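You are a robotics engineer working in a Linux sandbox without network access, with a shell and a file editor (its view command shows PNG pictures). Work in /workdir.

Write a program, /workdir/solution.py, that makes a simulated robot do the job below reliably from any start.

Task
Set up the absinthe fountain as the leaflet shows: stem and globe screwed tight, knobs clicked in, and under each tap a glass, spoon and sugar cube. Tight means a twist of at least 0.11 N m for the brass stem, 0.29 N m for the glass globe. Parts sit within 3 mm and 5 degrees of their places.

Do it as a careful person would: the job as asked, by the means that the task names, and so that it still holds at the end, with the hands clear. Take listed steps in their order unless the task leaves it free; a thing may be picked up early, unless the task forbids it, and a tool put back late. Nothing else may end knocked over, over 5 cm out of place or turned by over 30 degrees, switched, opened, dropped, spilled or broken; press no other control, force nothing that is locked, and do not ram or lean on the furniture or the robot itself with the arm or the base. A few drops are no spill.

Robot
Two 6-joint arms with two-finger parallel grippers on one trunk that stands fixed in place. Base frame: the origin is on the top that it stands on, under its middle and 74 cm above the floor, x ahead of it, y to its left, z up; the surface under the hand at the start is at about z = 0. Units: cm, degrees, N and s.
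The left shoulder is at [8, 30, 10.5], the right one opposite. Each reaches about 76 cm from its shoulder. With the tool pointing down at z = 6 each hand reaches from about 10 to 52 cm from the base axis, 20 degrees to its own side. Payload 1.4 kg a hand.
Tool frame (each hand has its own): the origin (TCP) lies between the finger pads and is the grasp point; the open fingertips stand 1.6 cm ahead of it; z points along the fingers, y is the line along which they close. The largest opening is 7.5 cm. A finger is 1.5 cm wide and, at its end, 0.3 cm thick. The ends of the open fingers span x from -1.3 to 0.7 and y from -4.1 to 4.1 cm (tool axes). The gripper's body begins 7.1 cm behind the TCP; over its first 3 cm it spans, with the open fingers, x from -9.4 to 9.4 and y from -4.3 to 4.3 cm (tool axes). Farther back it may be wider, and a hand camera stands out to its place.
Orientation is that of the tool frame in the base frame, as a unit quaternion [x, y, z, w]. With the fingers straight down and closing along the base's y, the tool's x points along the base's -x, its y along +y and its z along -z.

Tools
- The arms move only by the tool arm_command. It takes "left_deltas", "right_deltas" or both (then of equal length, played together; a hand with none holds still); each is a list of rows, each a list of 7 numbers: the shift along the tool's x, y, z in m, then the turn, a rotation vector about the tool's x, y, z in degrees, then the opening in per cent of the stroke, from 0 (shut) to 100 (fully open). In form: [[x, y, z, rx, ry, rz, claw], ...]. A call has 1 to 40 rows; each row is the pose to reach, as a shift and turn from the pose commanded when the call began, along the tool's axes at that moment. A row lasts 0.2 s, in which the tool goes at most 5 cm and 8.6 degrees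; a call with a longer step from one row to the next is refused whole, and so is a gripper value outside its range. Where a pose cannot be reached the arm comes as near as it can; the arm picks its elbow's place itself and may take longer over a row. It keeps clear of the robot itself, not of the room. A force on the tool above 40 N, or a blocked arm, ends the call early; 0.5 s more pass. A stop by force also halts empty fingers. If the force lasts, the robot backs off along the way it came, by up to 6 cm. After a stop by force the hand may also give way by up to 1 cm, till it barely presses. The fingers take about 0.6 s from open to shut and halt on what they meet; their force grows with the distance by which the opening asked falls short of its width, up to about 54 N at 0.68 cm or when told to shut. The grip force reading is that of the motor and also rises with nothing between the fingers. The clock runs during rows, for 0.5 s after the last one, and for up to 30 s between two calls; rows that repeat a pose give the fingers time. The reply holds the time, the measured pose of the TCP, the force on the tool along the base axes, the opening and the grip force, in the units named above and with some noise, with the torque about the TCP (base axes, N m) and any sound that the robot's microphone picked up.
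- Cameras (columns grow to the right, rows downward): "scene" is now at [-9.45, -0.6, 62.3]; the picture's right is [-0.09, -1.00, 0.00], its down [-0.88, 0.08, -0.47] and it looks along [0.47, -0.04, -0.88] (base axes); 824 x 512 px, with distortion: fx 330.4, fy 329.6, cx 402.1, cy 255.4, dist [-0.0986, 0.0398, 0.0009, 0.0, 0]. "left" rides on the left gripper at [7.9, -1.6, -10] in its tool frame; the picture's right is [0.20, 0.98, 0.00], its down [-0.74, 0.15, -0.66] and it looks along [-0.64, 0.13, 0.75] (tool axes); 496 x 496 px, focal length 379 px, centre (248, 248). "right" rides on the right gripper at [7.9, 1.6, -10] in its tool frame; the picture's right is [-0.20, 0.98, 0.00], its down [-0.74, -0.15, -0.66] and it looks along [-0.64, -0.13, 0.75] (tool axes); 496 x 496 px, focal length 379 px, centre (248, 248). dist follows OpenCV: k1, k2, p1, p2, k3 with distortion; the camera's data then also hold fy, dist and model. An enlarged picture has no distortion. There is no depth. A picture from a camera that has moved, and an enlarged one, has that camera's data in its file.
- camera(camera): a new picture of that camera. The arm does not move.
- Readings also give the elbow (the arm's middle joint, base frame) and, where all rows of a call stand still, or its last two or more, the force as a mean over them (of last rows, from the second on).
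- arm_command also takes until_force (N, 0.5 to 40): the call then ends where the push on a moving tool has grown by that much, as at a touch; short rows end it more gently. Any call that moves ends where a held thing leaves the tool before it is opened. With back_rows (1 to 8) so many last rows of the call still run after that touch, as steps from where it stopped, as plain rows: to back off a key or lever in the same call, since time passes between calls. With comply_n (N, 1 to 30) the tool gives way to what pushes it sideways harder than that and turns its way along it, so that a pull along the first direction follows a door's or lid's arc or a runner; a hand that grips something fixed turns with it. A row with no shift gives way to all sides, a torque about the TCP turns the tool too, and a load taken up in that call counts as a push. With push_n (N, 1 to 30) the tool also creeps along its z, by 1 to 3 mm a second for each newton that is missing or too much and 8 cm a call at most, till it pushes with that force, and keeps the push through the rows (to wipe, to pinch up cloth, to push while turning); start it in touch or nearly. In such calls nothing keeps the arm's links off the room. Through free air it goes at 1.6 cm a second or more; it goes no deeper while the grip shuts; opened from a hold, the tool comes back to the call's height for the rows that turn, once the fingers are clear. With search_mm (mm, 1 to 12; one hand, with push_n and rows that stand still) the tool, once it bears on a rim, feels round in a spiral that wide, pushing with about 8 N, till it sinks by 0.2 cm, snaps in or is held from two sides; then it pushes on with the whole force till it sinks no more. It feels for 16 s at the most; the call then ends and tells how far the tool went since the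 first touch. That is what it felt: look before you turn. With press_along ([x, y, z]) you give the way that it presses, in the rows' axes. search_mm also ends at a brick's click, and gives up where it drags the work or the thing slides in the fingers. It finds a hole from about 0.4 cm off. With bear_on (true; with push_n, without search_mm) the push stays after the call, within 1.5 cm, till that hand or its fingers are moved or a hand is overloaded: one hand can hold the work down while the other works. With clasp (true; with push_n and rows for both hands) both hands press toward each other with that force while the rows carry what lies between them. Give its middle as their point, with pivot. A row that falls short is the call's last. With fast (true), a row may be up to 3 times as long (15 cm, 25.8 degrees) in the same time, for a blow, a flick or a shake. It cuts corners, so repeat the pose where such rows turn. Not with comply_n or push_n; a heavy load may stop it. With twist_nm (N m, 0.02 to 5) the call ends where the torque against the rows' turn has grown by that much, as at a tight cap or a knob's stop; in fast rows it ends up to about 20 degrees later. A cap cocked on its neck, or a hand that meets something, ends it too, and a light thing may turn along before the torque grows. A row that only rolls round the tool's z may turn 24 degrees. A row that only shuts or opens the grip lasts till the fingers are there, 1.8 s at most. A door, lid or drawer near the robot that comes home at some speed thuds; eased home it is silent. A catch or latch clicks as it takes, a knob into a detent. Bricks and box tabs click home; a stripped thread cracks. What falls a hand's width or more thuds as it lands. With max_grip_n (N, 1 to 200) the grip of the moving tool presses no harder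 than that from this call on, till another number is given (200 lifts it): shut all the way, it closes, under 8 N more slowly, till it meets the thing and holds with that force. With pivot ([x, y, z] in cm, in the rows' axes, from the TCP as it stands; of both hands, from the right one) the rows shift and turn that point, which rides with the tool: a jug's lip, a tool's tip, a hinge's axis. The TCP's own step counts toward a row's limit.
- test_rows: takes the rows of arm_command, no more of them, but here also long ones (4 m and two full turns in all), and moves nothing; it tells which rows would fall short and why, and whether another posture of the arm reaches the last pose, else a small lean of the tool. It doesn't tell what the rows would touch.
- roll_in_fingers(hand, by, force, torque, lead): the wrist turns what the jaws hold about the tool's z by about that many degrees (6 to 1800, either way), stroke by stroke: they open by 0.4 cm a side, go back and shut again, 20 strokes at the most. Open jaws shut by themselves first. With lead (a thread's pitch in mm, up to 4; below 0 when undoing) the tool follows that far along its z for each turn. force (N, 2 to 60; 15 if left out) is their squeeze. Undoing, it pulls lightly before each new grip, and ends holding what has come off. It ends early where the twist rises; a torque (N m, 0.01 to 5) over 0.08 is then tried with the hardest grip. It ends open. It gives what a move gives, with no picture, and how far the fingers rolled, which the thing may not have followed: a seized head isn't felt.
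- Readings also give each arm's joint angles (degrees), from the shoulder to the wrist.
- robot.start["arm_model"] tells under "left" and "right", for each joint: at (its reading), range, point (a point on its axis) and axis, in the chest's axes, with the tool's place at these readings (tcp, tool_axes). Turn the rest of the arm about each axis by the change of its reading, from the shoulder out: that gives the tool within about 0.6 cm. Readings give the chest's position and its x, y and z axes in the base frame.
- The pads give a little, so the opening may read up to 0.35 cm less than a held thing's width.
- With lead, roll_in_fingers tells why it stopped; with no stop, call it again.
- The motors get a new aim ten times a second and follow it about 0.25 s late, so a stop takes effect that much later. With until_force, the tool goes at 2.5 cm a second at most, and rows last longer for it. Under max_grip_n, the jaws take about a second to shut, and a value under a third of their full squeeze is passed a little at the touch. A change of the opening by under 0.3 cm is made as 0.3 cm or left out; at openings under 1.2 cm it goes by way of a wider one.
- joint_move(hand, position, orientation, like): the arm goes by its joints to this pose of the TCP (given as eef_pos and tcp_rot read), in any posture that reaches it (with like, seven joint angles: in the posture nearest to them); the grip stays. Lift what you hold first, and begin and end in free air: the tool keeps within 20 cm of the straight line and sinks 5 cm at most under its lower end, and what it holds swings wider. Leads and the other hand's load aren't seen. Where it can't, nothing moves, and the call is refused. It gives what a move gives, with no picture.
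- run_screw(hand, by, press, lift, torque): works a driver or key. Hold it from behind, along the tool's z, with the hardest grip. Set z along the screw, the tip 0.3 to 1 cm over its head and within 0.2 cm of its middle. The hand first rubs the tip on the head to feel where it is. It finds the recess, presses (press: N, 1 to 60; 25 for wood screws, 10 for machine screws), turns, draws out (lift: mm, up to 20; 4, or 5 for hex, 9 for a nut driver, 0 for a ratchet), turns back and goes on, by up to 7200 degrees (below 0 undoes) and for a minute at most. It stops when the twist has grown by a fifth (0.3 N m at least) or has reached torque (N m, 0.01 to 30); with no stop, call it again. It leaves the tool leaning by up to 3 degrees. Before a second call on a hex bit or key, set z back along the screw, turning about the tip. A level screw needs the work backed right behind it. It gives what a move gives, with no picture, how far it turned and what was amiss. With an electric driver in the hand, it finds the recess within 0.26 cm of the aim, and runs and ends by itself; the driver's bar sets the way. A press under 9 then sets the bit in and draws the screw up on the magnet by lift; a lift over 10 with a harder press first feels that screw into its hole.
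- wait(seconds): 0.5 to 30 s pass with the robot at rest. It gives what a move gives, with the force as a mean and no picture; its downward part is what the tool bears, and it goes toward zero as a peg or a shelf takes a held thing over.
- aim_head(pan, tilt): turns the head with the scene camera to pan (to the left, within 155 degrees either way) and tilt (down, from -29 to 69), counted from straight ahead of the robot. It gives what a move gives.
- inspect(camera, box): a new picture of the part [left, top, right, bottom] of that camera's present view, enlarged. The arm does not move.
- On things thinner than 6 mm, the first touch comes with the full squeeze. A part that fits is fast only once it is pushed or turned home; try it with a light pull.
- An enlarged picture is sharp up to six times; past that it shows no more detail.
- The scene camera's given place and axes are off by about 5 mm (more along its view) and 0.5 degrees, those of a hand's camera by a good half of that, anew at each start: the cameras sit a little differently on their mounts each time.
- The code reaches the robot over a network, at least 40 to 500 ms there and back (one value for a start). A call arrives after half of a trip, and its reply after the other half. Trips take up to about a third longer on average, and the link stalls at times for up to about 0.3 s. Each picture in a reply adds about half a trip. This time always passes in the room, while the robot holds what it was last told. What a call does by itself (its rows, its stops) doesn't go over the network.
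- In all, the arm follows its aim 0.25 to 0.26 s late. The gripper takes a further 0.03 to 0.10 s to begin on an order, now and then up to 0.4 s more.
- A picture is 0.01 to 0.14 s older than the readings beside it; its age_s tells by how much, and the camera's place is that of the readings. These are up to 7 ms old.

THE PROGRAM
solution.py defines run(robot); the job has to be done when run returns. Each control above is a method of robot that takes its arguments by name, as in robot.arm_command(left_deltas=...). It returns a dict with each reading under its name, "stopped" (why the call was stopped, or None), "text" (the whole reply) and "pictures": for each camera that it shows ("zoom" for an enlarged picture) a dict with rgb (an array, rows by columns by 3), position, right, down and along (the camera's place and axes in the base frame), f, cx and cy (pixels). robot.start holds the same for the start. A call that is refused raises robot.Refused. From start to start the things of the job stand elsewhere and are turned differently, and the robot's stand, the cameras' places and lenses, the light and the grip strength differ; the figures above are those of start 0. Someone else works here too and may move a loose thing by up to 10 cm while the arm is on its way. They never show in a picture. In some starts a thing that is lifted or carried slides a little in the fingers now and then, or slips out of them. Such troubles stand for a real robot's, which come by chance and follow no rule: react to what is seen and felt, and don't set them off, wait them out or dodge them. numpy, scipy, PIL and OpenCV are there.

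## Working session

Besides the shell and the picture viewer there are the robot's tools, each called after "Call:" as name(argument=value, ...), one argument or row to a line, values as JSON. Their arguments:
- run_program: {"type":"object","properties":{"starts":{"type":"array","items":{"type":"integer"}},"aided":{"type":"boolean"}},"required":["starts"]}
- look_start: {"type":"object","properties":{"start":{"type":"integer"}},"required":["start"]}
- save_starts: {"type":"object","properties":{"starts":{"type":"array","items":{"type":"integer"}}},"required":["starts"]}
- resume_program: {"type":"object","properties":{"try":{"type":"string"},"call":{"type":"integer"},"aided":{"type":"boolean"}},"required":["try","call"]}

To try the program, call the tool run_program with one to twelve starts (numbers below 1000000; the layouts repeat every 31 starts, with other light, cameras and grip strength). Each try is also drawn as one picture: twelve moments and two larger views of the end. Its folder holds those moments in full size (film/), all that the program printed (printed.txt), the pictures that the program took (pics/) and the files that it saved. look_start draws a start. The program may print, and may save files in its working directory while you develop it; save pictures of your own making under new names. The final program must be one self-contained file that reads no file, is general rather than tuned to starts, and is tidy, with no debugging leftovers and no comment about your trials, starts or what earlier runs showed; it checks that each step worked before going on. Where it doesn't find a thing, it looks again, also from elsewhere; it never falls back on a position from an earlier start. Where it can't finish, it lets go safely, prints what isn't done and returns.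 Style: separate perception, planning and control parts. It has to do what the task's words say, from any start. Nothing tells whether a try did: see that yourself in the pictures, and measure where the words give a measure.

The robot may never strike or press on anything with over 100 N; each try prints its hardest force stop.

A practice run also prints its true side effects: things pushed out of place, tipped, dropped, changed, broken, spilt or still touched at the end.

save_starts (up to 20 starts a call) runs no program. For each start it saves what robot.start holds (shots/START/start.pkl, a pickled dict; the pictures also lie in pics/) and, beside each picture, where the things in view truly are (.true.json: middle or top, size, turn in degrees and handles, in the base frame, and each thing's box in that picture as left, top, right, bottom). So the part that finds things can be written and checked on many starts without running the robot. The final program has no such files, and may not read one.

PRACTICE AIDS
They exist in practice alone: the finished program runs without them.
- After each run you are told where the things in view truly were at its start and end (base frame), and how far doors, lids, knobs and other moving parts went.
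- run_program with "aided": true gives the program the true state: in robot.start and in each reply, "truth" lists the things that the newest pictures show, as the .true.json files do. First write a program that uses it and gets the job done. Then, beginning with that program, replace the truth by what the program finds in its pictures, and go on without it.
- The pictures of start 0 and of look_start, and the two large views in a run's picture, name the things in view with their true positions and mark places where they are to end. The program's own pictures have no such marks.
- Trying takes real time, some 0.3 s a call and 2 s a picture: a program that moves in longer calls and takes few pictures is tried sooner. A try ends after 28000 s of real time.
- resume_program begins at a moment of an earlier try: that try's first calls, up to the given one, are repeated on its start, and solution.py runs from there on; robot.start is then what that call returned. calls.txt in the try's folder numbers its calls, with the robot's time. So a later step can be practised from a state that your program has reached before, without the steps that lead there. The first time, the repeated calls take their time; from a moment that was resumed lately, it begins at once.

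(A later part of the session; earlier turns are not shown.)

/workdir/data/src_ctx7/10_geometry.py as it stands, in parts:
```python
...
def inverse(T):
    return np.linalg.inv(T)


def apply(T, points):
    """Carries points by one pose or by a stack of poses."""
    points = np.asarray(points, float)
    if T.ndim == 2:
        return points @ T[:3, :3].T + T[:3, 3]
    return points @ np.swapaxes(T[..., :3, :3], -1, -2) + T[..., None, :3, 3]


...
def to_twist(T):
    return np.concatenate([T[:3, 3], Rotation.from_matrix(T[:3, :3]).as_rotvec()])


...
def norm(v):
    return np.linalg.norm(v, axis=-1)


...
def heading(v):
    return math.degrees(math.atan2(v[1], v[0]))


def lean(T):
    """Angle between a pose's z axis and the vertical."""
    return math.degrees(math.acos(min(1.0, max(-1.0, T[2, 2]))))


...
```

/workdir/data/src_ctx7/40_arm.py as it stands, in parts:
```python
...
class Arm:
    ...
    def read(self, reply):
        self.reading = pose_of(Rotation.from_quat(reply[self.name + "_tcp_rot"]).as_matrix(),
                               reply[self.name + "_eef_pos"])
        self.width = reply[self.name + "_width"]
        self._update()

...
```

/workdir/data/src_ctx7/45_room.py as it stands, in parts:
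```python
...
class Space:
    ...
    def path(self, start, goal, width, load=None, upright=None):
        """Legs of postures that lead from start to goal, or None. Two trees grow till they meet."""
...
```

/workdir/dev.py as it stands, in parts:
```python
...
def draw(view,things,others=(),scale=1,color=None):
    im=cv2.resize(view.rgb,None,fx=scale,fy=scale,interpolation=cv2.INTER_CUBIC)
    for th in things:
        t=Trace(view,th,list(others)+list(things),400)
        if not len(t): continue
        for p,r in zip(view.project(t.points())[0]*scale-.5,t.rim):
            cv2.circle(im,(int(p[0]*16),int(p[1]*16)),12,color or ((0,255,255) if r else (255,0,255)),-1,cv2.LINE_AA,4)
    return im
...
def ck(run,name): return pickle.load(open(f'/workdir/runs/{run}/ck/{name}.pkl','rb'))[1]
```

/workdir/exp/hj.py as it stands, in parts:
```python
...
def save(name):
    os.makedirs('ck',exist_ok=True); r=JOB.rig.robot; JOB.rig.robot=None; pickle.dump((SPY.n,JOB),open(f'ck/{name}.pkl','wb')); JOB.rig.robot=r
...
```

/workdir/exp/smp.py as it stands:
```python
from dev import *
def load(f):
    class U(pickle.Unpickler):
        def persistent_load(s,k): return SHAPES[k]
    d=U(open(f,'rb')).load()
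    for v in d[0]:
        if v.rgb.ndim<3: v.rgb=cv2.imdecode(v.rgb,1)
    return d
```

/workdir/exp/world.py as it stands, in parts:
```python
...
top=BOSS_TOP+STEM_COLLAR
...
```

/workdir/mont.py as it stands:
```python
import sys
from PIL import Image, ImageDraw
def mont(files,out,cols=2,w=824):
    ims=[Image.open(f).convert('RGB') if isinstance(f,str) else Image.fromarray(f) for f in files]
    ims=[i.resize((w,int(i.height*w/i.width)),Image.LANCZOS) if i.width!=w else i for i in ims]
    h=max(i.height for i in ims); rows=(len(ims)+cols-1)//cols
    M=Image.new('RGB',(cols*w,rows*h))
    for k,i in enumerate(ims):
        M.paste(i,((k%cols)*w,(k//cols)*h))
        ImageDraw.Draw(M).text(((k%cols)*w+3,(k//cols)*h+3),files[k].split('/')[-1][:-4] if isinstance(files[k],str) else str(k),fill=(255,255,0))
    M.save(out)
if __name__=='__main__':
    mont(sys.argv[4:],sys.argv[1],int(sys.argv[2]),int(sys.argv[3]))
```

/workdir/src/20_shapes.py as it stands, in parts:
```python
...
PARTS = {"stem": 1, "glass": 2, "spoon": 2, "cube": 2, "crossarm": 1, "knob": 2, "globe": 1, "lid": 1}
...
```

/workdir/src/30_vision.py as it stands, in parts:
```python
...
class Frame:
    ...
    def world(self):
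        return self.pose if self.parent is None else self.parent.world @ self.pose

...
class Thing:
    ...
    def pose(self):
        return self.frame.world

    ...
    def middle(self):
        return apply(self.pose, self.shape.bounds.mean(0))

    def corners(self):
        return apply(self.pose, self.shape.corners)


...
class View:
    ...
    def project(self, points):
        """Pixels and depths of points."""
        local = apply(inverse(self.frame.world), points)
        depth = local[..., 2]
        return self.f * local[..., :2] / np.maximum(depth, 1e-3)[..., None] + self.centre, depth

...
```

```bash
cd /workdir; cat > /tmp/a.py <<'E'
from dev import *
from smp import load
import glob
ims=[]
for n in (382,392,423,448,457,490):
    f=glob.glob(f'runs/047_start10/smp/{n:04d}_*cube.pkl')[0]
    views,thing,others,spread,tr,held=load(f)
    print(n,'pose in tool',to_twist(thing.frame.pose)[:3], 'axes',thing.frame.pose[:3,:3].round(3).tolist(), 'yaw',heading(thing.pose[:3,0]),'lean',lean(thing.pose))
    row=[]
    for v in views:
        p=v.project(thing.middle[None])[0][0]; 
        s=v.f/norm(thing.middle-v.frame.world[:3,3]); h=int(2.2*s); sc=max(1,int(round(230/h)))
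        raw=(255*(v.rgb/255.)**0.5).astype(np.uint8); keep=v.rgb; v.rgb=raw
        im=draw(v,[thing]+[b for b in v.blockers if b.kind=='fingers'][:1],others,sc); v.rgb=keep
        im=np.pad(im,((h*sc,h*sc),(h*sc,h*sc),(0,0))); x,y=(p*sc).astype(int)
        row.append(cv2.resize(im[y:y+2*h*sc,x:x+2*h*sc],(460,460)))
    ims.append(np.vstack(row))
Image.fromarray(np.hstack(ims[:4])).save('/tmp/m.jpg',quality=90)
E
./py /tmp/a.py; grep -E "calibrate|fingers" runs/047_start10/log.txt | head -20
```

```text
382 pose in tool [0.23 0.01 2.43] axes [[-0.005, 0.972, -0.233], [1.0, 0.006, 0.005], [0.006, -0.233, -0.972]] yaw -3.99508748130458 lean 1.0680914090005937
392 pose in tool [0.14 0.08 2.5 ] axes [[0.023, 0.973, -0.229], [1.0, -0.021, 0.009], [0.004, -0.229, -0.973]] yaw 5.89054707729123 lean 0.15580016800737845
423 pose in tool [0.2  0.11 2.47] axes [[0.084, 0.963, -0.254], [0.996, -0.086, 0.005], [-0.017, -0.254, -0.967]] yaw 4.555637358920229 lean 0.29711544740789264
448 pose in tool [0.31 0.13 2.12] axes [[-0.039, -0.971, -0.237], [-0.999, 0.044, -0.014], [0.024, 0.236, -0.972]] yaw -84.98469435760623 lean 1.933238256040876
457 pose in tool [0.39 0.14 1.98] axes [[-0.07, -0.971, -0.23], [-0.997, 0.076, -0.015], [0.032, 0.229, -0.973]] yaw -84.92927742577352 lean 0.49470275632019006
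490 pose in tool [0.64 0.07 2.3 ] axes [[0.087, 0.893, -0.441], [0.996, -0.082, 0.032], [-0.008, -0.442, -0.897]] yaw 4.8822734264481635 lean 0.17466696586022726
[35] calibrate left stem[ 15.  -12.6   1.5]
[37]    fit 0.1s fingers 0.87 mv 0.00,0.0;
[39]    fit 0.1s fingers 0.87 mv 0.00,0.0;
[41]    fit 0.1s fingers 0.88 mv 0.00,0.0;
[43]    fit 0.1s fingers 0.87 mv 0.00,0.0;
[45]    fit 0.1s fingers 0.86 mv 0.00,0.0;
[80] calibrate right stem[18.  -9.   1.5]
[82]    fit 0.1s fingers 0.88 mv 0.00,0.0;
[84]    fit 0.1s fingers 0.83 mv 0.00,0.0;
[86]    fit 0.1s fingers 0.88 mv 0.00,0.0;
[88]    fit 0.1s fingers 0.88 mv 0.00,0.0;
[90]    fit 0.1s fingers 0.89 mv 0.00,0.0;
```

View /tmp/m.jpg

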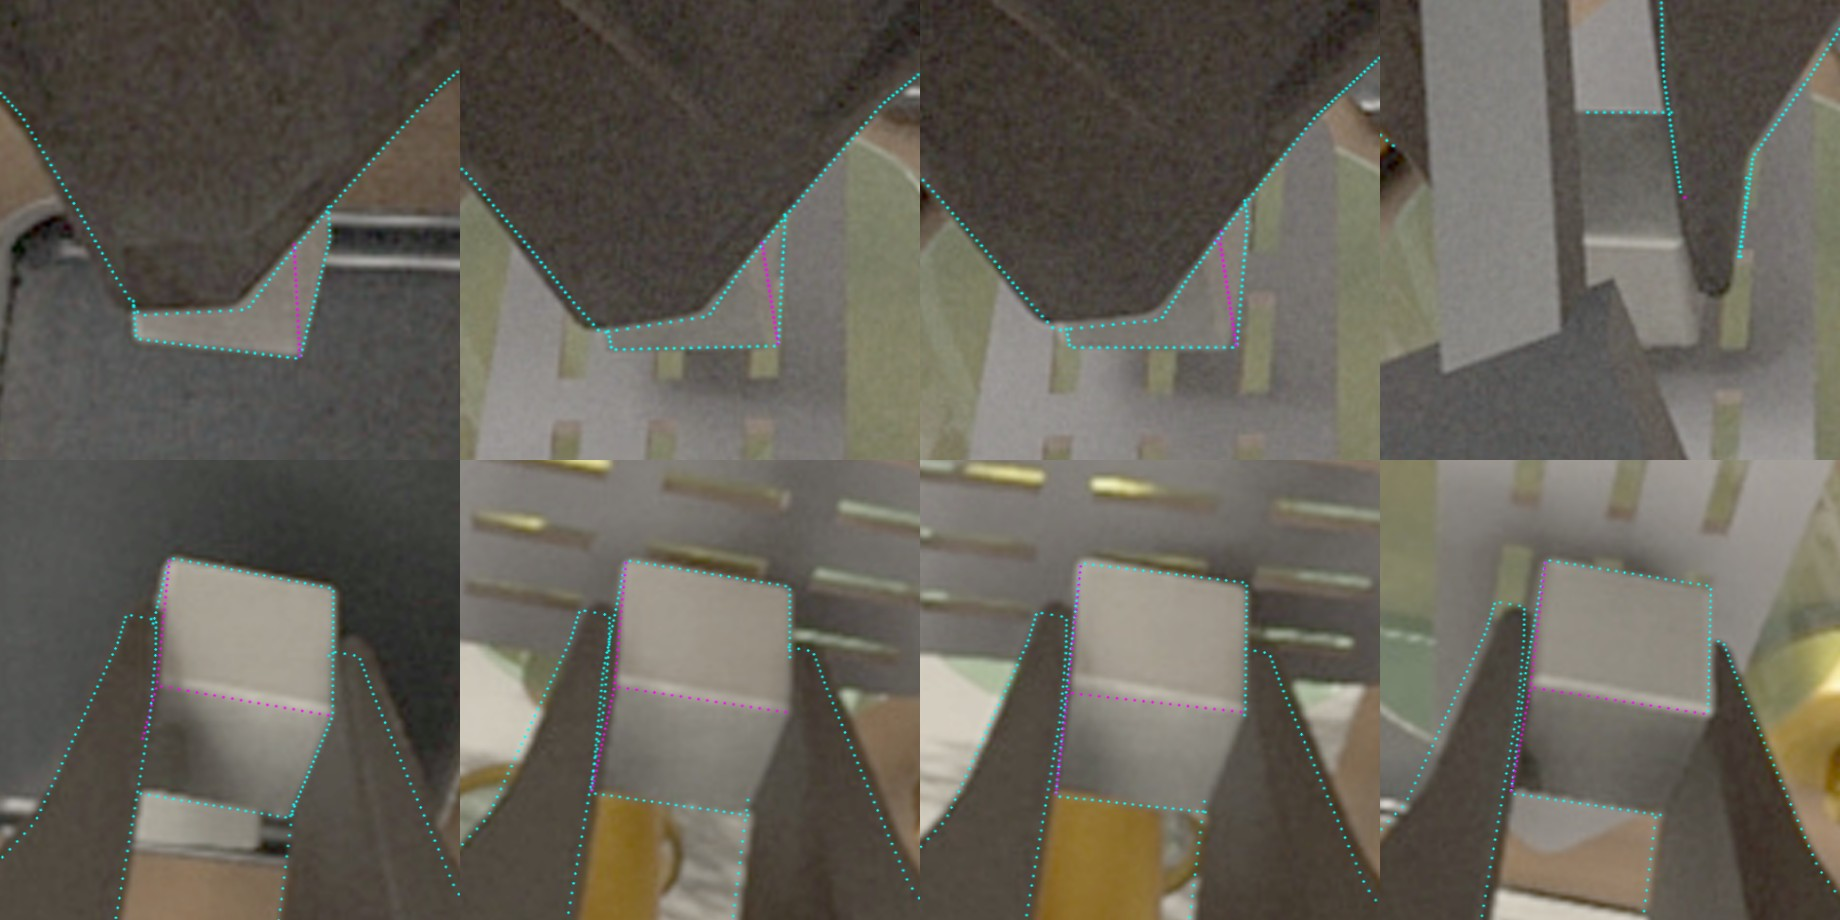

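```bash
cd /workdir; cat exp/smp.py; ls -d runs/*/smp | tr '\n' ' '; df -h /workdir | tail -1; cat > /tmp/a.py <<'E'
from dev import *
from smp import load
import glob,re
for d in sorted(glob.glob('runs/*/smp')):
    log=open(d[:-3]+'log.txt').read()
    takes=[int(m.group(1)) for m in re.finditer(r'^\[(\d+)\] take ',log,re.M)]
    heldn={int(m.group(1)) for m in re.finditer(r'^\[(\d+)\]\s+revise .* w [\d.]+$',log,re.M)}
    ep={}
    for f in sorted(glob.glob(d+'/*.pkl')):
        n=int(os.path.basename(f)[:4])
        if n not in heldn: continue
        views,thing,others,spread,tr,held=load(f)
        if not held: continue
        T=thing.frame.parent.world
        ep.setdefault((max([t for t in takes if t<n],default=0),thing.kind),[]).append((n,apply(inverse(T),tr),apply(inverse(T),thing.middle),T[2,:3]))
    for k,v in ep.items():
        P=np.array([x[1] for x in v]); E=np.array([x[2] for x in v]); sp=np.ptp(P,axis=0)
        if sp.max()>0.3 or np.abs(E-P).max()>0.3: print(d[5:-4],k,'up',v[0][3].round(1),'\n   true',*[p.round(2) for p in P],'\n   est ',*[p.round(2) for p in E])
E
./py /tmp/a.py 2>&1 | cut -c1-260
```

```text
from dev import *
def load(f):
    class U(pickle.Unpickler):
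        def persistent_load(s,k): return SHAPES[k]
    d=U(open(f,'rb')).load()
    for v in d[0]:
        if v.rgb.ndim<3: v.rgb=cv2.imdecode(v.rgb,1)
    return d
runs/046_start0/smp runs/046_start1/smp runs/046_start2/smp runs/046_start4/smp runs/046_start5/smp runs/046_start6/smp runs/047_start10/smp runs/047_start11/smp runs/047_start6/smp runs/047_start7/smp runs/047_start8/smp runs/047_start9/smp /dev/vda        252G  7.4G   74G  10% /
046_start0 (44, 'stem') up [-0.6 -0.  -0.8] 
   true [-1.59  0.22  1.59] [-1.3   0.09  1.72] [-1.28 -0.08  1.66] 
   est  [-1.38 -0.05  1.37] [-1.47 -0.02  1.45] [-1.51 -0.01  1.47]
046_start0 (91, 'stem') up [ 0.5 -0.  -0.9] 
   true [-1.38 -0.05 -0.06] [-1.05  0.09  0.05] [-1.05  0.06  0.03] [-1.05  0.11 -0.05] 
   est  [-1.17  0.01 -0.07] [-1.17 -0.   -0.01] [-1.14 -0.01  0.  ] [-1.17 -0.01 -0.01]
046_start0 (206, 'glass') up [-0.9 -0.  -0.5] 
   true [ 3.37 -0.21  1.96] [ 3.09 -0.03  2.04] [3.13 0.04 2.05] [3.04 0.   2.03] 
   est  [ 3.17 -0.09  1.97] [ 3.12 -0.06  1.94] [ 3.11 -0.04  1.97] [ 3.09 -0.03  1.96]
046_start0 (463, 'knob') up [-0.3  0.  -0.9] 
   true [-0.62  0.19  1.57] [-0.69 -0.14  1.48] [-0.69 -0.21  1.4 ] 
   est  [-0.77  0.1   1.45] [-0.73  0.01  1.43] [-0.71 -0.05  1.39]
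046_start0 (488, 'knob') up [ 0.5 -0.  -0.9] 
   true [0.79 0.12 1.61] [ 1.19 -0.01  1.5 ] [1.15 0.02 1.5 ] [1.14 0.02 1.62] 
   est  [0.94 0.05 1.51] [0.98 0.01 1.54] [ 0.98 -0.01  1.56] [ 0.96 -0.01  1.61]
046_start0 (601, 'globe') up [-0.9 -0.  -0.5] 
   true [ 4.64 -0.09  2.33] [4.47 0.11 2.47] [4.52 0.09 2.59] [4.57 0.03 2.63] [4.6  0.16 2.69] 
   est  [4.44 0.17 2.63] [4.4  0.15 2.65] [4.44 0.13 2.61] [4.44 0.13 2.59] [4.46 0.11 2.58]
046_start1 (179, 'glass') up [-0.4 -0.  -0.9] 
   true [1.91 0.12 3.32] [ 1.58 -0.26  3.38] [ 1.54 -0.15  3.42] 
   est  [ 1.54 -0.09  3.36] [ 1.53 -0.06  3.38] [ 1.48 -0.04  3.39]
046_start1 (238, 'spoon') up [ 0.2 -0.  -1. ] 
   true [-4.77 -0.09 -0.17] [-4.43  0.15 -0.1 ] [-4.49  0.07 -0.08] 
   est  [-4.64 -0.05 -0.16] [-4.4   0.05 -0.06] [-4.39  0.06 -0.03]
046_start1 (267, 'spoon') up [-0.  0. -1.] 
   true [4.82 0.16 0.82] [4.44 0.04 0.95] [4.52 0.1  0.87] [4.4  0.03 0.93] 
   est  [4.67 0.13 0.79] [4.6  0.07 0.8 ] [4.57 0.02 0.82] [4.54 0.05 0.84]
046_start1 (365, 'crossarm') up [-0.6 -0.  -0.8] 
   true [1.04 0.32 1.85] [0.62 0.11 2.09] [0.61 0.01 2.01] 
   est  [0.61 0.16 2.01] [0.54 0.07 2.04] [ 0.53 -0.01  2.02]
046_start1 (406, 'knob') up [ 0.5  0.2 -0.9] 
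   true [ 0.52 -0.07  1.69] [0.95 0.07 1.68] [ 0.82 -0.05  1.62] [ 0.89 -0.04  1.65] 
   est  [ 0.81 -0.15  1.6 ] [0.76 0.1  1.67] [ 0.73 -0.03  1.63] [ 0.74 -0.03  1.65]
046_start1 (458, 'knob') up [ 0.5 -0.  -0.9] 
   true [1.13 0.   1.67] [0.75 0.18 1.41] [0.71 0.08 1.42] [0.76 0.09 1.42] [0.74 0.03 1.4 ] 
   est  [0.81 0.1  1.52] [0.58 0.02 1.55] [ 0.6  -0.02  1.48] [ 0.61 -0.05  1.48] [ 0.58 -0.06  1.49]
046_start1 (547, 'globe') up [-0.9  0.  -0.5] 
   true [4.52 0.01 2.49] [4.39 0.04 2.76] [4.45 0.09 2.83] 
   est  [4.3  0.   2.88] [ 4.35 -0.01  2.8 ] [ 4.35 -0.01  2.75]
046_start1 (655, 'lid') up [-0.7  0.  -0.7] 
   true [ 1.48 -0.04  1.49] 
   est  [ 1.16 -0.06  1.81]
046_start1 (670, 'lid') up [-0.7  0.  -0.7] 
   true [ 1.23 -0.03  1.36] [ 1.15 -0.05  1.68] [ 1.17 -0.08  1.69] 
   est  [ 0.95 -0.03  1.65] [ 0.97 -0.01  1.54] [ 1.   -0.02  1.52]
046_start2 (200, 'glass') up [-0.4 -0.  -0.9] 
   true [ 1.92 -0.49  3.44] [1.62 0.09 3.31] [1.66 0.25 3.27] [1.59 0.27 3.22] 
   est  [ 1.75 -0.03  3.46] [1.65 0.21 3.31] [1.65 0.35 3.25] [1.61 0.36 3.22]
046_start2 (304, 'cube') up [-0.2  0.  -1. ] 
   true [-0.27 -0.22  1.56] [-0.1  -0.03  1.46] [-0.09 -0.09  1.41] [-0.07 -0.09  1.5 ] 
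   est  [-0.09  0.13  1.45] [-0.06  0.13  1.39] [-0.13  0.12  1.54] [-0.14  0.12  1.55]
046_start2 (336, 'cube') up [-0.2 -0.  -1. ] 
   true [ 0.08 -0.13  1.41] [0.08 0.21 1.3 ] [ 0.09 -0.05  1.33] [0.02 0.04 1.42] [ 0.08 -0.04  1.37] [ 0.09 -0.01  1.32] 
   est  [-0.07  0.04  1.41] [0.07 0.03 1.35] [-0.    0.05  1.43] [0.07 0.04 1.37] [0.07 0.04 1.35] [0.07 0.02 1.35]
046_start2 (386, 'crossarm') up [-0.6 -0.  -0.8] 
   true [0.72 0.05 2.19] [0.47 0.01 2.18] [0.41 0.06 2.29] 
   est  [ 0.49 -0.02  2.05] [0.5  0.02 2.06] [0.49 0.03 2.08]
046_start2 (516, 'knob') up [-0.1 -0.  -1. ] 
   true [0.92 0.08 0.95] [ 1.15 -0.11  0.86] [ 1.23 -0.15  0.91] [ 1.22 -0.14  1.  ] 
   est  [1.03 0.04 0.81] [1.   0.04 0.82] [0.94 0.02 0.92] [0.93 0.03 0.91]
046_start2 (571, 'globe') up [-0.9 -0.  -0.5] 
   true [ 4.47 -0.21  2.63] [4.99 0.05 2.32] [ 4.91 -0.04  2.36] [4.89 0.07 2.38] [ 4.88 -0.08  2.44] [ 4.97 -0.1   2.4 ] [ 4.92 -0.    2.4 ] [ 4.44 -0.06  2.72] [ 4.43 -0.06  2.74] [ 4.37 -0.06  2.71] 
   est  [4.43 0.01 2.67] [4.38 0.02 2.78] [4.36 0.03 2.79] [4.34 0.07 2.84] [4.36 0.06 2.8 ] [4.37 0.06 2.8 ] [4.38 0.05 2.8 ] [4.45 0.05 2.73] [4.44 0.07 2.74] [4.43 0.08 2.74]
046_start4 (434, 'knob') up [ 0.2  0.2 -1. ] 
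   true [0.58 0.01 1.51] [1.08 0.04 1.49] [0.99 0.12 1.5 ] [1.01 0.11 1.51] 
   est  [ 0.87 -0.11  1.42] [ 0.85 -0.04  1.52] [0.84 0.03 1.54] [0.84 0.03 1.56]
046_start4 (532, 'globe') up [-0.9 -0.  -0.5] 
   true [ 5.01 -0.03  2.21] [ 4.97 -0.    2.16] [5.47 0.01 1.15] [5.41 0.16 1.17] [5.41 0.13 1.18] 
   est  [4.35 0.02 2.85] [4.41 0.06 2.73] [ 4.89 -0.06  2.22] [5.3  0.06 1.21] [5.3  0.06 1.24]
046_start4 (671, 'lid') up [-0.8  0.  -0.6] 
   true [1.79 0.25 1.46] [1.38 0.   1.82] [ 1.32 -0.01  1.77] 
   est  [ 1.12 -0.03  1.99] [ 1.19 -0.02  1.79] [ 1.18 -0.02  1.75]
046_start5 (431, 'knob') up [-0.1  0.  -1. ] 
   true [0.9  0.17 1.  ] [ 1.13 -0.11  0.77] [ 1.15 -0.1   0.81] [ 1.07 -0.12  0.82] 
   est  [1.11 0.08 0.67] [0.99 0.04 0.81] [0.95 0.02 0.82] [0.92 0.04 0.85]
046_start5 (491, 'knob') up [ 0.2  0.  -1. ] 
   true [0.64 0.02 1.18] [ 0.95 -0.04  1.21] [ 0.89 -0.09  1.29] [ 0.88 -0.14  1.3 ] [ 0.92 -0.08  1.31] [ 0.9  -0.08  1.37] [ 0.89 -0.05  1.32] 
   est  [ 0.94 -0.04  0.99] [ 0.83 -0.07  1.13] [ 0.78 -0.07  1.16] [ 0.77 -0.07  1.17] [ 0.78 -0.07  1.18] [ 0.79 -0.07  1.2 ] [ 0.78 -0.06  1.17]
046_start6 (42, 'stem') up [ 0.4 -0.  -0.9] 
   true [-1.62  0.11 -0.1 ] [-1.23 -0.03 -0.28] [-1.23  0.01 -0.24] [-1.31 -0.01 -0.29] [-1.3  -0.   -0.33] 
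   est  [-1.24 -0.04 -0.23] [-1.3  -0.01 -0.2 ] [-1.3   0.   -0.21] [-1.32  0.   -0.2 ] [-1.31  0.01 -0.2 ]
046_start6 (313, 'cube') up [-0.2 -0.  -1. ] 
   true [-0.02  0.16  1.3 ] [-0.19  0.02  1.34] [-0.2   0.01  1.34] [-0.19  0.14  1.44] [-0.1  -0.05  1.26] [-0.08 -0.09  1.18] [-0.09 -0.02  1.3 ] 
   est  [-0.01  0.12  1.32] [-0.14  0.12  1.32] [-0.26  0.13  1.39] [-0.2   0.12  1.33] [-0.29  0.13  1.43] [-0.41  0.14  1.55] [-0.47  0.16  1.65]
047_start10 (265, 'spoon') up [ 0.4 -0.  -0.9] 
   true [4.11 0.22 2.72] [ 3.99 -0.11  2.61] [ 3.94 -0.18  2.67] [ 3.92 -0.2   2.56] 
   est  [ 4.21 -0.02  2.51] [ 4.1  -0.12  2.5 ] [ 4.02 -0.21  2.56] [ 4.   -0.22  2.56]
047_start10 (623, 'crossarm') up [-0.6  0.  -0.8] 
   true [0.57 0.3  2.02] [ 0.37 -0.09  2.08] [ 0.32 -0.09  2.07] [ 0.36 -0.09  2.04] 
   est  [0.56 0.06 1.92] [0.39 0.   1.97] [ 0.36 -0.04  1.99] [ 0.36 -0.04  1.99]
047_start10 (672, 'knob') up [ 0.4 -0.  -0.9] 
   true [0.39 0.24 1.3 ] [0.79 0.03 1.34] [ 0.84 -0.1   1.35] [ 0.83 -0.03  1.4 ] [ 0.81 -0.03  1.39] [ 0.79 -0.06  1.4 ] [ 0.85 -0.05  1.39] [ 0.76 -0.07  1.37] 
   est  [0.94 0.09 1.16] [0.82 0.03 1.29] [ 0.8  -0.03  1.32] [ 0.78 -0.04  1.34] [ 0.78 -0.04  1.35] [ 0.79 -0.03  1.34] [ 0.79 -0.03  1.37] [ 0.78 -0.04  1.35]
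047_start10 (757, 'knob') up [-0.3  0.  -0.9] 
   true [-1.05 -0.08  1.45] [-0.77  0.12  1.66] [-0.62  0.15  1.69] [-0.63  0.17  1.61] [-0.71  0.15  1.64] 
   est  [-0.87 -0.02  1.48] [-0.6  -0.01  1.59] [-0.49 -0.03  1.62] [-0.5  -0.04  1.62] [-0.5  -0.05  1.6 ]
047_start10 (854, 'globe') up [-0.9 -0.  -0.3] 
   true [ 4.85 -0.05  1.79] [ 4.39 -0.07  1.82] [4.44 0.   1.89] [4.38 0.02 1.8 ] [ 4.46 -0.03  1.81] 
   est  [ 4.43 -0.05  1.96] [ 4.47 -0.05  1.91] [ 4.49 -0.06  1.89] [ 4.5  -0.06  1.88] [ 4.51 -0.07  1.89]
047_start11 (192, 'glass') up [-0.2 -0.  -1. ] 
   true [ 0.75 -0.06  4.08] [0.91 0.08 3.86] [0.95 0.08 3.84] [0.91 0.07 3.77] 
   est  [0.87 0.04 3.93] [0.93 0.04 3.86] [0.92 0.05 3.85] [0.93 0.06 3.85]
047_start11 (224, 'glass') up [-0.4 -0.  -0.9] 
   true [ 2.06 -0.16  3.48] [1.62 0.   3.54] [1.71 0.1  3.53] [1.75 0.06 3.56] 
   est  [ 1.65 -0.07  3.59] [ 1.67 -0.02  3.59] [1.69 0.02 3.59] [1.7  0.02 3.59]
047_start6 (47, 'stem') up [ 0.4 -0.  -0.9] 
   true [-1.6   0.12  0.04] [-1.23 -0.02 -0.17] [-1.26 -0.03 -0.15] [-1.18 -0.01 -0.14] 
   est  [-1.23 -0.04 -0.06] [-1.28 -0.02 -0.04] [-1.28 -0.   -0.06] [-1.25  0.   -0.04]
047_start6 (374, 'cube') up [-0.2  0.  -1. ] 
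   true [-0.01  0.2   1.49] [-0.05 -0.08  1.48] [-0.1 -0.1  1.5] [-0.11 -0.16  1.57] [-0.13 -0.21  1.48] 
   est  [-0.09  0.08  1.54] [-0.2   0.06  1.6 ] [-0.19  0.02  1.61] [-0.19 -0.05  1.56] [-0.2  -0.05  1.54]
047_start6 (443, 'cube') up [-0.2  0.  -1. ] 
   true [-0.22  0.13  1.47] [-0.17  0.06  1.39] [-0.17 -0.02  1.47] [-0.19 -0.09  1.36] [-0.31 -0.15  0.84] [-0.38 -0.15  0.78] [-0.34 -0.19  0.85] [-0.44 -0.17  0.84] [-0.42 -0.18  0.74] [-0.42 -0.18  0.74] [-0.42 -0.18  0.74] 
   est  [-0.32  0.09  1.1 ] [-0.18  0.09  1.13] [-0.21  0.07  1.25] [-2.4   0.09  0.42] [-2.08 -0.   -0.1 ] [-1.62 -0.16 -1.18] [-1.61 -0.16 -1.15] [-1.62 -0.17 -1.13] [-1.65 -0.17 -1.12] [-1.68 -0.17 -1.1 ] [-1.7  -0.17 -1.09]
047_start8 (261, 'spoon') up [-0.4 -0.  -0.9] 
   true [-4.05  0.    2.55] [-4.12 -0.07  2.52] [-3.99 -0.1   2.55] 
   est  [-4.09  0.04  2.42] [-4.11  0.03  2.41] [-4.4  -0.14  2.96]
047_start8 (289, 'spoon') up [-0.2 -0.  -1. ] 
   true [-4.33 -0.02  3.16] [-4.26  0.03  2.88] [-4.4   0.01  2.68] [-4.39 -0.01  2.78] 
   est  [-4.48  0.    1.52] [-4.29 -0.05  2.57] [-4.27 -0.02  2.63] [-4.28 -0.01  2.66]
047_start8 (475, 'knob') up [ 0.5 -0.  -0.9] 
   true [0.51 0.27 1.37] [ 0.65 -0.14  1.54] [ 0.72 -0.19  1.48] [ 0.7  -0.18  1.64] [ 0.65 -0.18  1.56] [ 0.62 -0.22  1.62] [ 0.74 -0.19  1.56] [ 0.67 -0.22  1.65] [ 0.68 -0.24  1.69] [ 0.72 -0.11  1.57] [ 0.62 -0.13  1.66] [ 0.72 -0.07  1.59] [ 0.65 -0.12  1
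   est  [ 0.71 -0.02  1.4 ] [ 0.65 -0.04  1.41] [ 0.66 -0.04  1.4 ] [ 0.67 -0.02  1.43] [ 0.67 -0.03  1.43] [ 0.66 -0.04  1.42] [ 0.67 -0.03  1.42] [ 0.67 -0.03  1.42] [ 0.66 -0.03  1.42] [ 0.65 -0.03  1.43] [ 0.63 -0.03  1.44] [ 0.64 -0.03  1.46] [ 0.64 -0.05
047_start8 (646, 'globe') up [-0.9 -0.  -0.5] 
   true [ 4.1  -0.19  2.89] [4.17 0.16 2.97] [4.15 0.14 3.04] 
   est  [4.2  0.02 3.02] [4.19 0.07 3.01] [4.19 0.09 3.03]
047_start8 (755, 'lid') up [-0.7  0.  -0.7] 
   true [ 0.92 -0.4   1.68] [0.94 0.13 1.82] [0.93 0.04 1.79] [0.94 0.04 1.83] 
   est  [0.96 0.06 1.73] [0.95 0.03 1.67] [0.95 0.01 1.65] [0.96 0.01 1.65]
047_start9 (67, 'stem') up [ 0.5  0.  -0.9] 
   true [-1.24  0.12 -0.05] [-0.84  0.12  0.13] [-0.91  0.01  0.18] [-0.84  0.01  0.21] [-0.93 -0.01  0.18] 
   est  [-1.03  0.17 -0.1 ] [-0.9   0.11  0.09] [-0.84  0.05  0.19] [-0.86  0.05  0.19] [-0.85  0.04  0.19]
047_start9 (276, 'spoon') up [ 0. -0. -1.] 
   true [4.43 0.04 0.67] [4.3  0.2  0.98] [4.3  0.19 1.07] 
   est  [4.59 0.2  0.64] [4.43 0.21 0.81] [4.4  0.23 0.86]
047_start9 (317, 'spoon') up [-0.5 -0.  -0.8] 
   true [ 3.61  0.05 -1.75] [ 3.59  0.11 -1.59] [ 3.55  0.12 -1.37] [ 3.53  0.14 -1.36] 
   est  [ 3.7   0.2  -1.68] [ 3.63  0.22 -1.62] [ 3.58  0.17 -1.54] [ 3.57  0.17 -1.52]
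047_start9 (442, 'crossarm') up [-0.6 -0.  -0.8] 
   true [ 0.52 -0.13  2.05] [0.4  0.08 2.17] [0.33 0.07 2.17] 
   est  [0.39 0.17 2.04] [0.33 0.09 2.09] [0.29 0.02 2.12]
047_start9 (537, 'knob') up [ 0.5 -0.  -0.9] 
   true [ 0.8  -0.26  1.51] [0.99 0.06 1.41] [ 0.92 -0.05  1.43] [ 0.96 -0.06  1.51] [ 1.01 -0.14  1.48] [ 1.   -0.07  1.5 ] 
   est  [0.86 0.14 1.44] [0.72 0.07 1.4 ] [0.67 0.   1.39] [ 0.66 -0.    1.39] [ 0.66 -0.01  1.4 ] [ 0.66 -0.01  1.4 ]
047_start9 (738, 'lid') up [-0.8  0.  -0.7] 
   true [ 1.15 -0.15  1.56] [1.07 0.08 2.03] [1.12 0.01 2.03] [1.08 0.03 1.97] [1.   0.1  2.03] 
   est  [1.11 0.05 1.7 ] [0.81 0.   1.81] [0.84 0.01 1.83] [ 0.8  -0.    1.84] [0.79 0.01 1.85]
```

View /workdir/runs/047_start6/film.png

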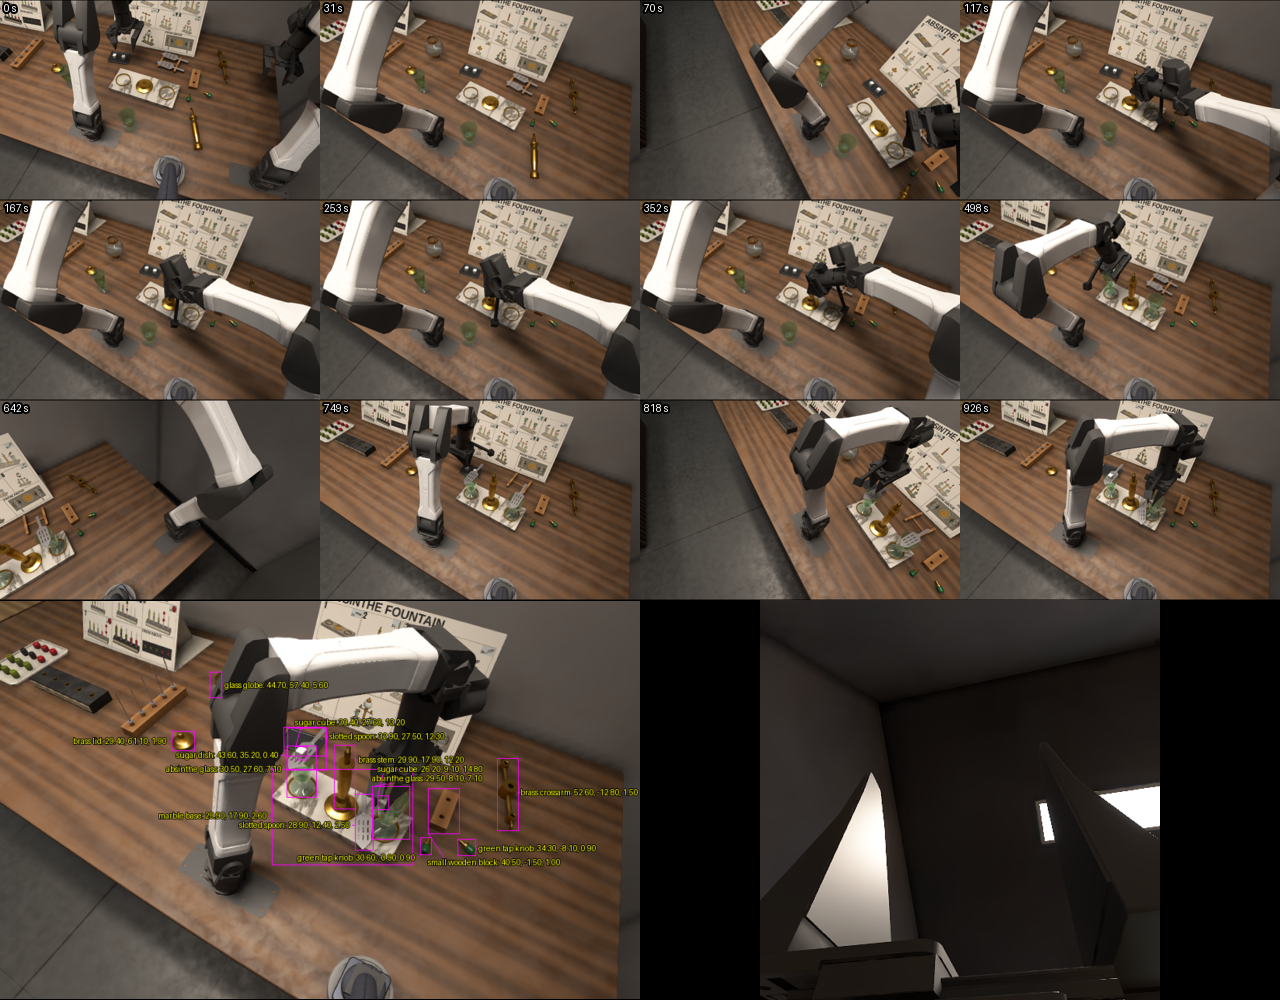

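```bash
cd /workdir; ls runs/047_start6/film; ./py -c "
from dev import *
J=ck('047_start6','0302')
for t in J.things: print(t.kind,t.middle.round(1),round(heading(t.pose[:3,0])),J.scout.scores.get(t))
print([f.shape.bounds for f in J.planner.fences])
"; ls shots/6/ shots/6/pics; ./py -c "
import json
for t in json.load(open('shots/6/pics/000_scene.true.json')): print(t)" 2>&1 | cut -c1-200 | head -30
```

```text
00_0s.png
01_31s.png
02_70s.png
03_117s.png
04_167s.png
05_253s.png
06_352s.png
07_498s.png
08_642s.png
09_749s.png
10_818s.png
11_926s.png
base [29.5 17.7  2.7] 86 None
leaflet [63.7 21.8 13.3] 0 0.5963256818044513
block [40.3 -1.8  1. ] 0 0.7662821676266429
globe [44.3 57.3  5.6] 18 0.5295076964580614
glass [29.1  7.9  7.1] 86 0.6724859411371517
glass [30.1 27.4  7.1] 86 0.6790476685922451
stem [29.5 17.7 12.2] 86 0.9276899204607822
crossarm [ 52.6 -13.2   1.5] 16 0.8617011307512946
lid [29.  61.   1.9] 6 0.774724589645784
spoon [32.5 27.4 12.3] 86 0.8655349627780606
spoon [31.3  7.8 12.3] 87 0.8346261914307945
cube [43.1 37.3  1.2] 0 0.6697278086922891
knob [30.4 -1.2  0.9] 1 0.7592680187668226
knob [34.2 -8.5  0.9] 69 0.8733514750404068
rest [46.7 11.1  0.8] 83 None
dish [43.7 34.8  0.4] 95 0.551014727094288
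[array([[  71., -200.,  -10.],
       [ 200.,  200.,  200.]]), array([[-200., -200.,  -10.],
       [ -28.,  200.,  200.]]), array([[-200., -200.,  -10.],
       [ 200.,  -62.,  200.]]), array([[-200. ,   93.8,  -10. ],
       [ 200. ,  200. ,  200. ]])]
shots/6/:
pics
start.pkl

shots/6/pics:
000_left.json
000_left.png
000_left.true.json
000_right.json
000_right.png
000_right.true.json
000_scene.json
000_scene.png
000_scene.true.json
time_s
things
```

```bash
cd /workdir; ls data exp shots | tr '\n' ' '; cat exp/feas4.py; ./py -c "
import json,glob
for s in range(16):
    T={}
    for f in glob.glob(f'shots/{s}/pics/*.true.json'):
        for t in json.load(open(f))['things']: T[(t['name'],tuple(t['centre']))]=t
    print(s,[(k[0],k[1]) for k in T if not any(w in k[0] for w in ('brass','glass','sugar','spoon','knob','marble','small wooden'))])
"
```

```text
data: rv0.pkl rv1.pkl src_ctx5 src_ctx6 src_ctx7 survey0.pkl survey1.pkl survey10.pkl survey11.pkl survey12.pkl survey13.pkl survey14.pkl survey15.pkl survey2.pkl survey3.pkl survey4.pkl survey5.pkl survey6.pkl survey7.pkl survey8.pkl survey9.pkl  exp: c1.py c2.py c3.py c4.py c5.py c6.py d1.py d2.py e1.py e10.py e11.py e12.py e13.py e14.py e15.py e16.py e17.py e18.py e19.py e2.py e3.py e4.py e5.py e6.py e7.py e8.py e9.py ed.py f1.py f2.py f3.py f4.py f5.py f6.py feas1.py feas2.py feas3.py feas4.py g1.py g2.py g3.py h1.py harness.py hj.py m1.py m2.py m3.py ov.py rev.py rv.py rv2.py shapefit.py smp.py sv.py v2.py v3.py v4.py v5.py w1.py w2.py why.py world.py  shots: 0 1 10 11 12 13 14 15 2 3 4 5 6 7 8 9 from world import *
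seed=int(sys.argv[1]); rng=np.random.default_rng(seed)
for s in map(int,sys.argv[2:] or range(16)):
    rig=FakeRig(); things=world(s); base=things[0]; out=[]; t0=time.time()
    for th in things:
        if th.kind=='knob' and seed: th.frame.reset(shift(*th.middle[:2],0)@rot_z(rng.uniform(0,360))@RESTS[th.kind][0])
    PL=Planner(rig.arms,things,np.array([-9,0,62.])); PL.mark_out(); places=leaflet_places()
    def go(th,goal):
        txt=''
        for i in range(5):
            r=PL.route(th,goal)
            if r is None:
                if os.environ.get('WHY'):
                    g=GRIPS[th.kind][0]; print('  ',th.kind,th.middle,'->',goal.pose[:3,3],'base',base.position,round(heading(base.pose[:3,0])))
                    for a in rig.arms: why(PL.space(a,th),g,th.pose@g.poses,LIFT)
                    print('   goal')
                    for a in rig.arms: why(PL.space(a,th),g,goal.poses@g.poses[:,:1],goal.lift)
                return txt+'!!!'
            cost,(arm,grip,grasp),where=r; txt+=arm.name[0] if grip.firm else arm.name[0].upper()
            if where is goal: break
            th.frame.reset(where.pose)
        return txt
    for rnd in range(4):
        n=0
        for th,spot in hemmed_in(PL,base,[t for t in things if t.kind in PARTS],places):
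            t=go(th,spot); out.append('STAGE '+th.kind+':'+t)
            if '!' not in t:
                h=PL.route(th,spot,False).hold; c=PL.goal_costs(PL.space(h.arm,th),h.grip,spot,h.grasp[None])[0]; th.frame.reset(spot.poses[c.argmin()]); n+=1
        if not n: break
    out.append('%.0fs'%(time.time()-t0))
    for p in places:
        while p.thing is None:
            loose=[t for t in things if t.kind==p.kind and all(q.thing is not t for q in places)]
            if not loose: break
            _,th,pl,*_=rehearse(PL,base,loose,[q for q in places if q.kind==p.kind and q.thing is None])
            txt=go(th,pl.goal(base)); pl.seat(th,base)
            if p.kind in SCREWED: h,span=PL.stroke(th); txt+=f'/{span}' if h else '/!!!'
            if p.kind=='knob' and PL.push(th) is None:
                txt+='/!!!'
                if os.environ.get('WHY'):
                    print('  push',th.middle)
                    for a in rig.arms: why(PL.space(a),PUSH,th.pose@PUSH.poses,.5)
            if p.kind=='knob' and PL.push(th) and PL.push(th).grip is not PUSH: txt+='/grip'
            out.append(p.kind[:3]+':'+txt)
        if p.kind=='knob' and p is places[9] and all(PL.hold(q.thing,GRIPS['knob'][0])[1] is None for q in places[8:10] if q.thing): out.append('swing!!!')
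    print('%2d'%s,*out,'%.1fs'%(time.time()-t0),flush=True)
0 [('pick block', (33.5, 51.0, 1.3)), ('cocktail pick', (25.5, 51.0, 6.9))]
1 [('pick block', (33.5, 51.0, 1.3))]
2 [('fountain leaflet', (64.5, 10.8, 13.3))]
3 [('pick block', (33.5, 51.0, 1.3))]
4 [('pick block', (33.5, 51.0, 1.3))]
5 [('fountain leaflet', (62.8, 18.3, 13.3))]
6 [('fountain leaflet', (63.6, 22.0, 13.3))]
7 [('cocktail pick', (37.5, 41.0, 6.9)), ('cocktail pick', (41.5, 41.0, 6.9)), ('cocktail pick', (33.5, 41.0, 6.9))]
8 []
9 []
10 []
11 [('black stand', (29.5, 35.0, 1.6)), ('cocktail pick', (41.5, 11.0, 6.9)), ('cocktail pick', (37.5, 11.0, 6.9))]
12 [('pick block', (33.5, 51.0, 1.3))]
13 [('fountain leaflet', (63.8, 24.1, 13.3))]
14 [('cocktail pick', (33.5, 61.0, 6.9)), ('pick block', (33.5, 61.0, 1.3))]
15 [('pick block', (33.5, 51.0, 1.3))]
```

```bash
cd /workdir; cat exp/world.py | head -60; ./py -c "
from world import *
for s in range(16):
    T=world(s); P=[t for t in T if t.kind in PARTS or t.kind=='base']; c=np.vstack([t.corners() for t in P]); top=max(P,key=lambda t:t.corners()[:,1].max())
    print(s,'y %.0f..%.0f'%(c[:,1].min(),c[:,1].max()),'x %.0f..%.0f'%(c[:,0].min(),c[:,0].max()),top.kind,top.middle.round(),[(t.kind,t.middle[:2].round().tolist()) for t in T if t.kind in ('pick block','stand','leaflet')])
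"; for r in 046_start0 046_start1 046_start2 046_start4 046_start5 047_start7 047_start8 047_start9 047_start10 047_start11; do echo $r $(grep -E "cand pick" runs/$r/log.txt | sort -k5 -n -r | head -2 | cut -c1-60); done
```

```text
from dev import *
KIND.update({'small wooden block':'block','spoon rest':'rest','sugar dish':'dish','pick block':'pick block'})
class FakeRig:
    def __init__(s):
        s.arms=[Arm('left',1),Arm('right',-1)]; s.head_pose=shift(-9,0,62)
        for a in s.arms:
            a.q=PARKED.copy(); a.reading=a.as_read(a.q); a.width=7.5; a.frame.reset(a.present())
    def other(s,a): return s.arms[a is s.arms[0]]
def world(s):
    truth=pickle.load(open(f'/workdir/data/survey{s}.pkl','rb'))[0]; things=[]
    for t in truth:
        k=KIND.get(t['name']); c=np.array(t['centre'])
        if k is None: continue
        if k in('stem','knob'): T=shift(*c)@rot_z(t['yaw'])@rot_y(t['tilt'])@shift(0,0,-t['size'][2]/2)
        else: T=shift(c[0],c[1],t['foot_top_z'][0])@rot_z(t['yaw'])@shift(0,2.38*(k=='spoon'),0)
        th=Thing(k,Frame()); stand(th,T,.1,1); things.append(th)
    b=[t.position[1] for t in things if t.kind=='block']
    things.append(Thing('leaflet',Frame(shift(53,(b[0] if b else -71.5)+22.5,0))))
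    return things
def goals(base,flip=0):
    R=rot_z(flip); top=BOSS_TOP+STEM_COLLAR
    g=[('stem',shift(0,0,STUD_TOP),6,shift(0,0,BOSS_TOP))]
    for x in(-1,1): g.append(('glass',shift(x*RING_X,0,SLAB_TOP),0,None))
    for x in(-1,1): g.append(('spoon',R@shift(x*RING_X,0,SLAB_TOP+GLASS_HEIGHT),0,None))
    for x in(-1,1): g.append(('cube',shift(x*RING_X,0,SLAB_TOP+GLASS_HEIGHT+.2),0,None))
    g.append(('crossarm',shift(0,0,top),0,None))
    for x in(-1,1): g.append(('knob',shift(x*SOCKET_X,0,top+SOCKET_TOP-KNOB_PIN),0,None))
    g.append(('globe',shift(0,0,BOSS_TOP+STEM_TOP),4,shift(0,0,top+3)))
    g.append(('lid',shift(0,0,top+3+GLOBE_HEIGHT-LID_PLUG),0,None))
    return g
top=BOSS_TOP+STEM_COLLAR
def goals(flip=0):
    g=[('stem',shift(0,0,4.35),2.3)]
    for x in(-1,1): g.append(('glass',shift(x*RING_X,0,SLAB_TOP),2))
    for x in(-1,1): g.append(('spoon',shift(x*RING_X,0,SLAB_TOP+GLASS_HEIGHT)@rot_z(flip),1.5))
    for x in(-1,1): g.append(('cube',shift(x*RING_X,0,SLAB_TOP+GLASS_HEIGHT+.2),1.5))
    g.append(('crossarm',shift(0,0,top),5.3))
    for x in(-1,1): g.append(('knob',shift(x*SOCKET_X,0,top+SOCKET_TOP-KNOB_PIN),2.6))
    g.append(('globe',shift(0,0,top+3.3),2))
    g.append(('lid',shift(0,0,top+3+GLOBE_HEIGHT-LID_PLUG),2))
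    return g
def why(space,grip,tools,lift,n=3):
    arm=space.arm; rows=[]; sh=tools.shape[:2]; tools=tools.reshape(-1,4,4); st=[(0,0,grip.opening),(0,lift,grip.width),(grip.back,0,grip.opening)]
    qs=[arm.solve(shift(0,0,u)@tools@shift(0,0,-b)) for b,u,w in st]
    room=np.min([np.minimum(joint_room(q),80-np.abs(np.nan_to_num(q[:,4]))) for q in qs],0)
    ok=np.flatnonzero(room>1.6)
    if not len(ok): i=room.argmax(); print('    ',arm.name,'ik only: room %.1f'%room[i],divmod(i,sh[1]),[q[i].round() for q in qs]); return
    g=np.array([space.clearance(q[ok],s[2]) for q,s in zip(qs,st)])
    for k in np.argsort(-g.min(0))[:n]:
        i=ok[k]; j=g[:,k].argmin(); fr=[(Space(arm,[t]).clearance(qs[j][i],st[j][2])[0],t.kind) for t in space.things]; own=Space(arm,[]).clearance(qs[j][i],st[j][2])[0]
        print('    ',arm.name,divmod(int(i),sh[1]),'room %.1f'%room[i],g[:,k],qs[j][i].round(),'own %.2f'%own,[(round(a,1),b) for a,b in fr if a<own-1e-3 and a<.6])
def table_of(things):
    pts=np.array([t.position[:2] for t in things if t.kind in GRIPS or t.kind in('base','block','rest','dish')]); h=ConvexHull(pts).equations
    g=np.array(list(itertools.product(np.arange(14,52,4.),np.arange(-100,100,4.))))
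    return g[(g@h[:,:2].T+h[:,2]).max(1)<3]
def goal_of(base,kind,P,lift):
    t=TURNS[kind]
    if kind=='lid': return Goal([P@shift(0,0,2.8*np.sin(np.radians(l)))@t@rot_y(-l) for l in(0,6,12)],base,lift,np.repeat([0,2,5],36))
    return Goal(P@t,base,lift)
0 y -51..39 x 12..62 glass [26. 36.  5.] [('pick block', [34.0, 51.0]), ('leaflet', [63.0, -9.0])]
1 y -56..34 x 11..54 glass [51. 31.  5.] [('pick block', [34.0, 51.0]), ('leaflet', [63.0, -9.0])]
2 y -33..54 x 11..53 glass [13. 51.  5.] [('leaflet', [63.0, 11.0])]
3 y -48..37 x 14..51 glass [26. 34.  5.] [('pick block', [34.0, 51.0]), ('leaflet', [63.0, -9.0])]
4 y -57..32 x 10..52 lid [21. 29.  2.] [('pick block', [34.0, 51.0]), ('leaflet', [63.0, -9.0])]
5 y -28..62 x 10..53 globe [42. 58.  6.] [('leaflet', [63.0, 21.0])]
6 y -16..64 x 9..62 lid [29. 61.  2.] [('leaflet', [63.0, 21.0])]
7 y -58..22 x 13..51 lid [34. 20.  2.] [('leaflet', [63.0, -49.0])]
8 y -36..59 x 10..51 lid [28. 56.  2.] [('leaflet', [63.0, 11.0])]
9 y -48..40 x 9..50 lid [40. 37.  2.] [('leaflet', [63.0, 1.0])]
10 y -35..41 x 7..57 globe [25. 36.  6.] [('leaflet', [63.0, 1.0])]
11 y -92..-5 x 4..56 glass [28. -8.  5.] [('leaflet', [63.0, -49.0])]
12 y -49..32 x 8..51 globe [25. 28.  6.] [('pick block', [34.0, 51.0]), ('leaflet', [63.0, -9.0])]
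13 y -31..64 x 11..58 globe [25. 60.  6.] [('leaflet', [63.0, -49.0])]
14 y -36..42 x 11..56 glass [20. 40.  5.] [('pick block', [34.0, 61.0]), ('leaflet', [63.0, 1.0])]
15 y -56..41 x 9..50 glass [34. 38.  5.] [('pick block', [34.0, 51.0]), ('leaflet', [63.0, -9.0])]
046_start0 [13] cand pick block 0.26 [35.9 53.6 6.6] [13] cand pick block 0.23 [35.9 53.6 6.6]
046_start1 [11] cand pick block 0.28 [34.9 52.3 6.6] [11] cand pick block 0.26 [34.9 52.3 6.6]
046_start2 [11] cand pick block 0.42 [34.5 73.8 6.6] [11] cand pick block 0.42 [34.5 73.8 6.6]
046_start4 [11] cand pick block 0.32 [34.7 52.8 6.6] [11] cand pick block 0.29 [34.6 52.8 6.6]
046_start5 [31] cand pick block 0.27 [ 55.9 -26.7 6.6] [31] cand pick block 0.24 [ 59.5 -11.3 6.6]
047_start7 [11] cand pick block 0.25 [35.3 43.2 6.6] [36] cand pick block 0.22 [34.9 42.8 6.6]
047_start8 [11] cand pick block 0.35 [34.9 73.5 6.6] [11] cand pick block 0.23 [36.3 73.5 6.6]
047_start9 [13] cand pick block 0.25 [34.7 63.7 6.6] [29] cand pick block 0.23 [27.5 63.5 6.6]
047_start10 [11] cand pick block 0.46 [35. 63.9 6.6] [11] cand pick block 0.46 [35. 63.8 6.6]
047_start11 [35] cand pick block 0.62 [34.8 11.7 6.6] [35] cand pick block 0.53 [37. 11.7 6.6]
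```

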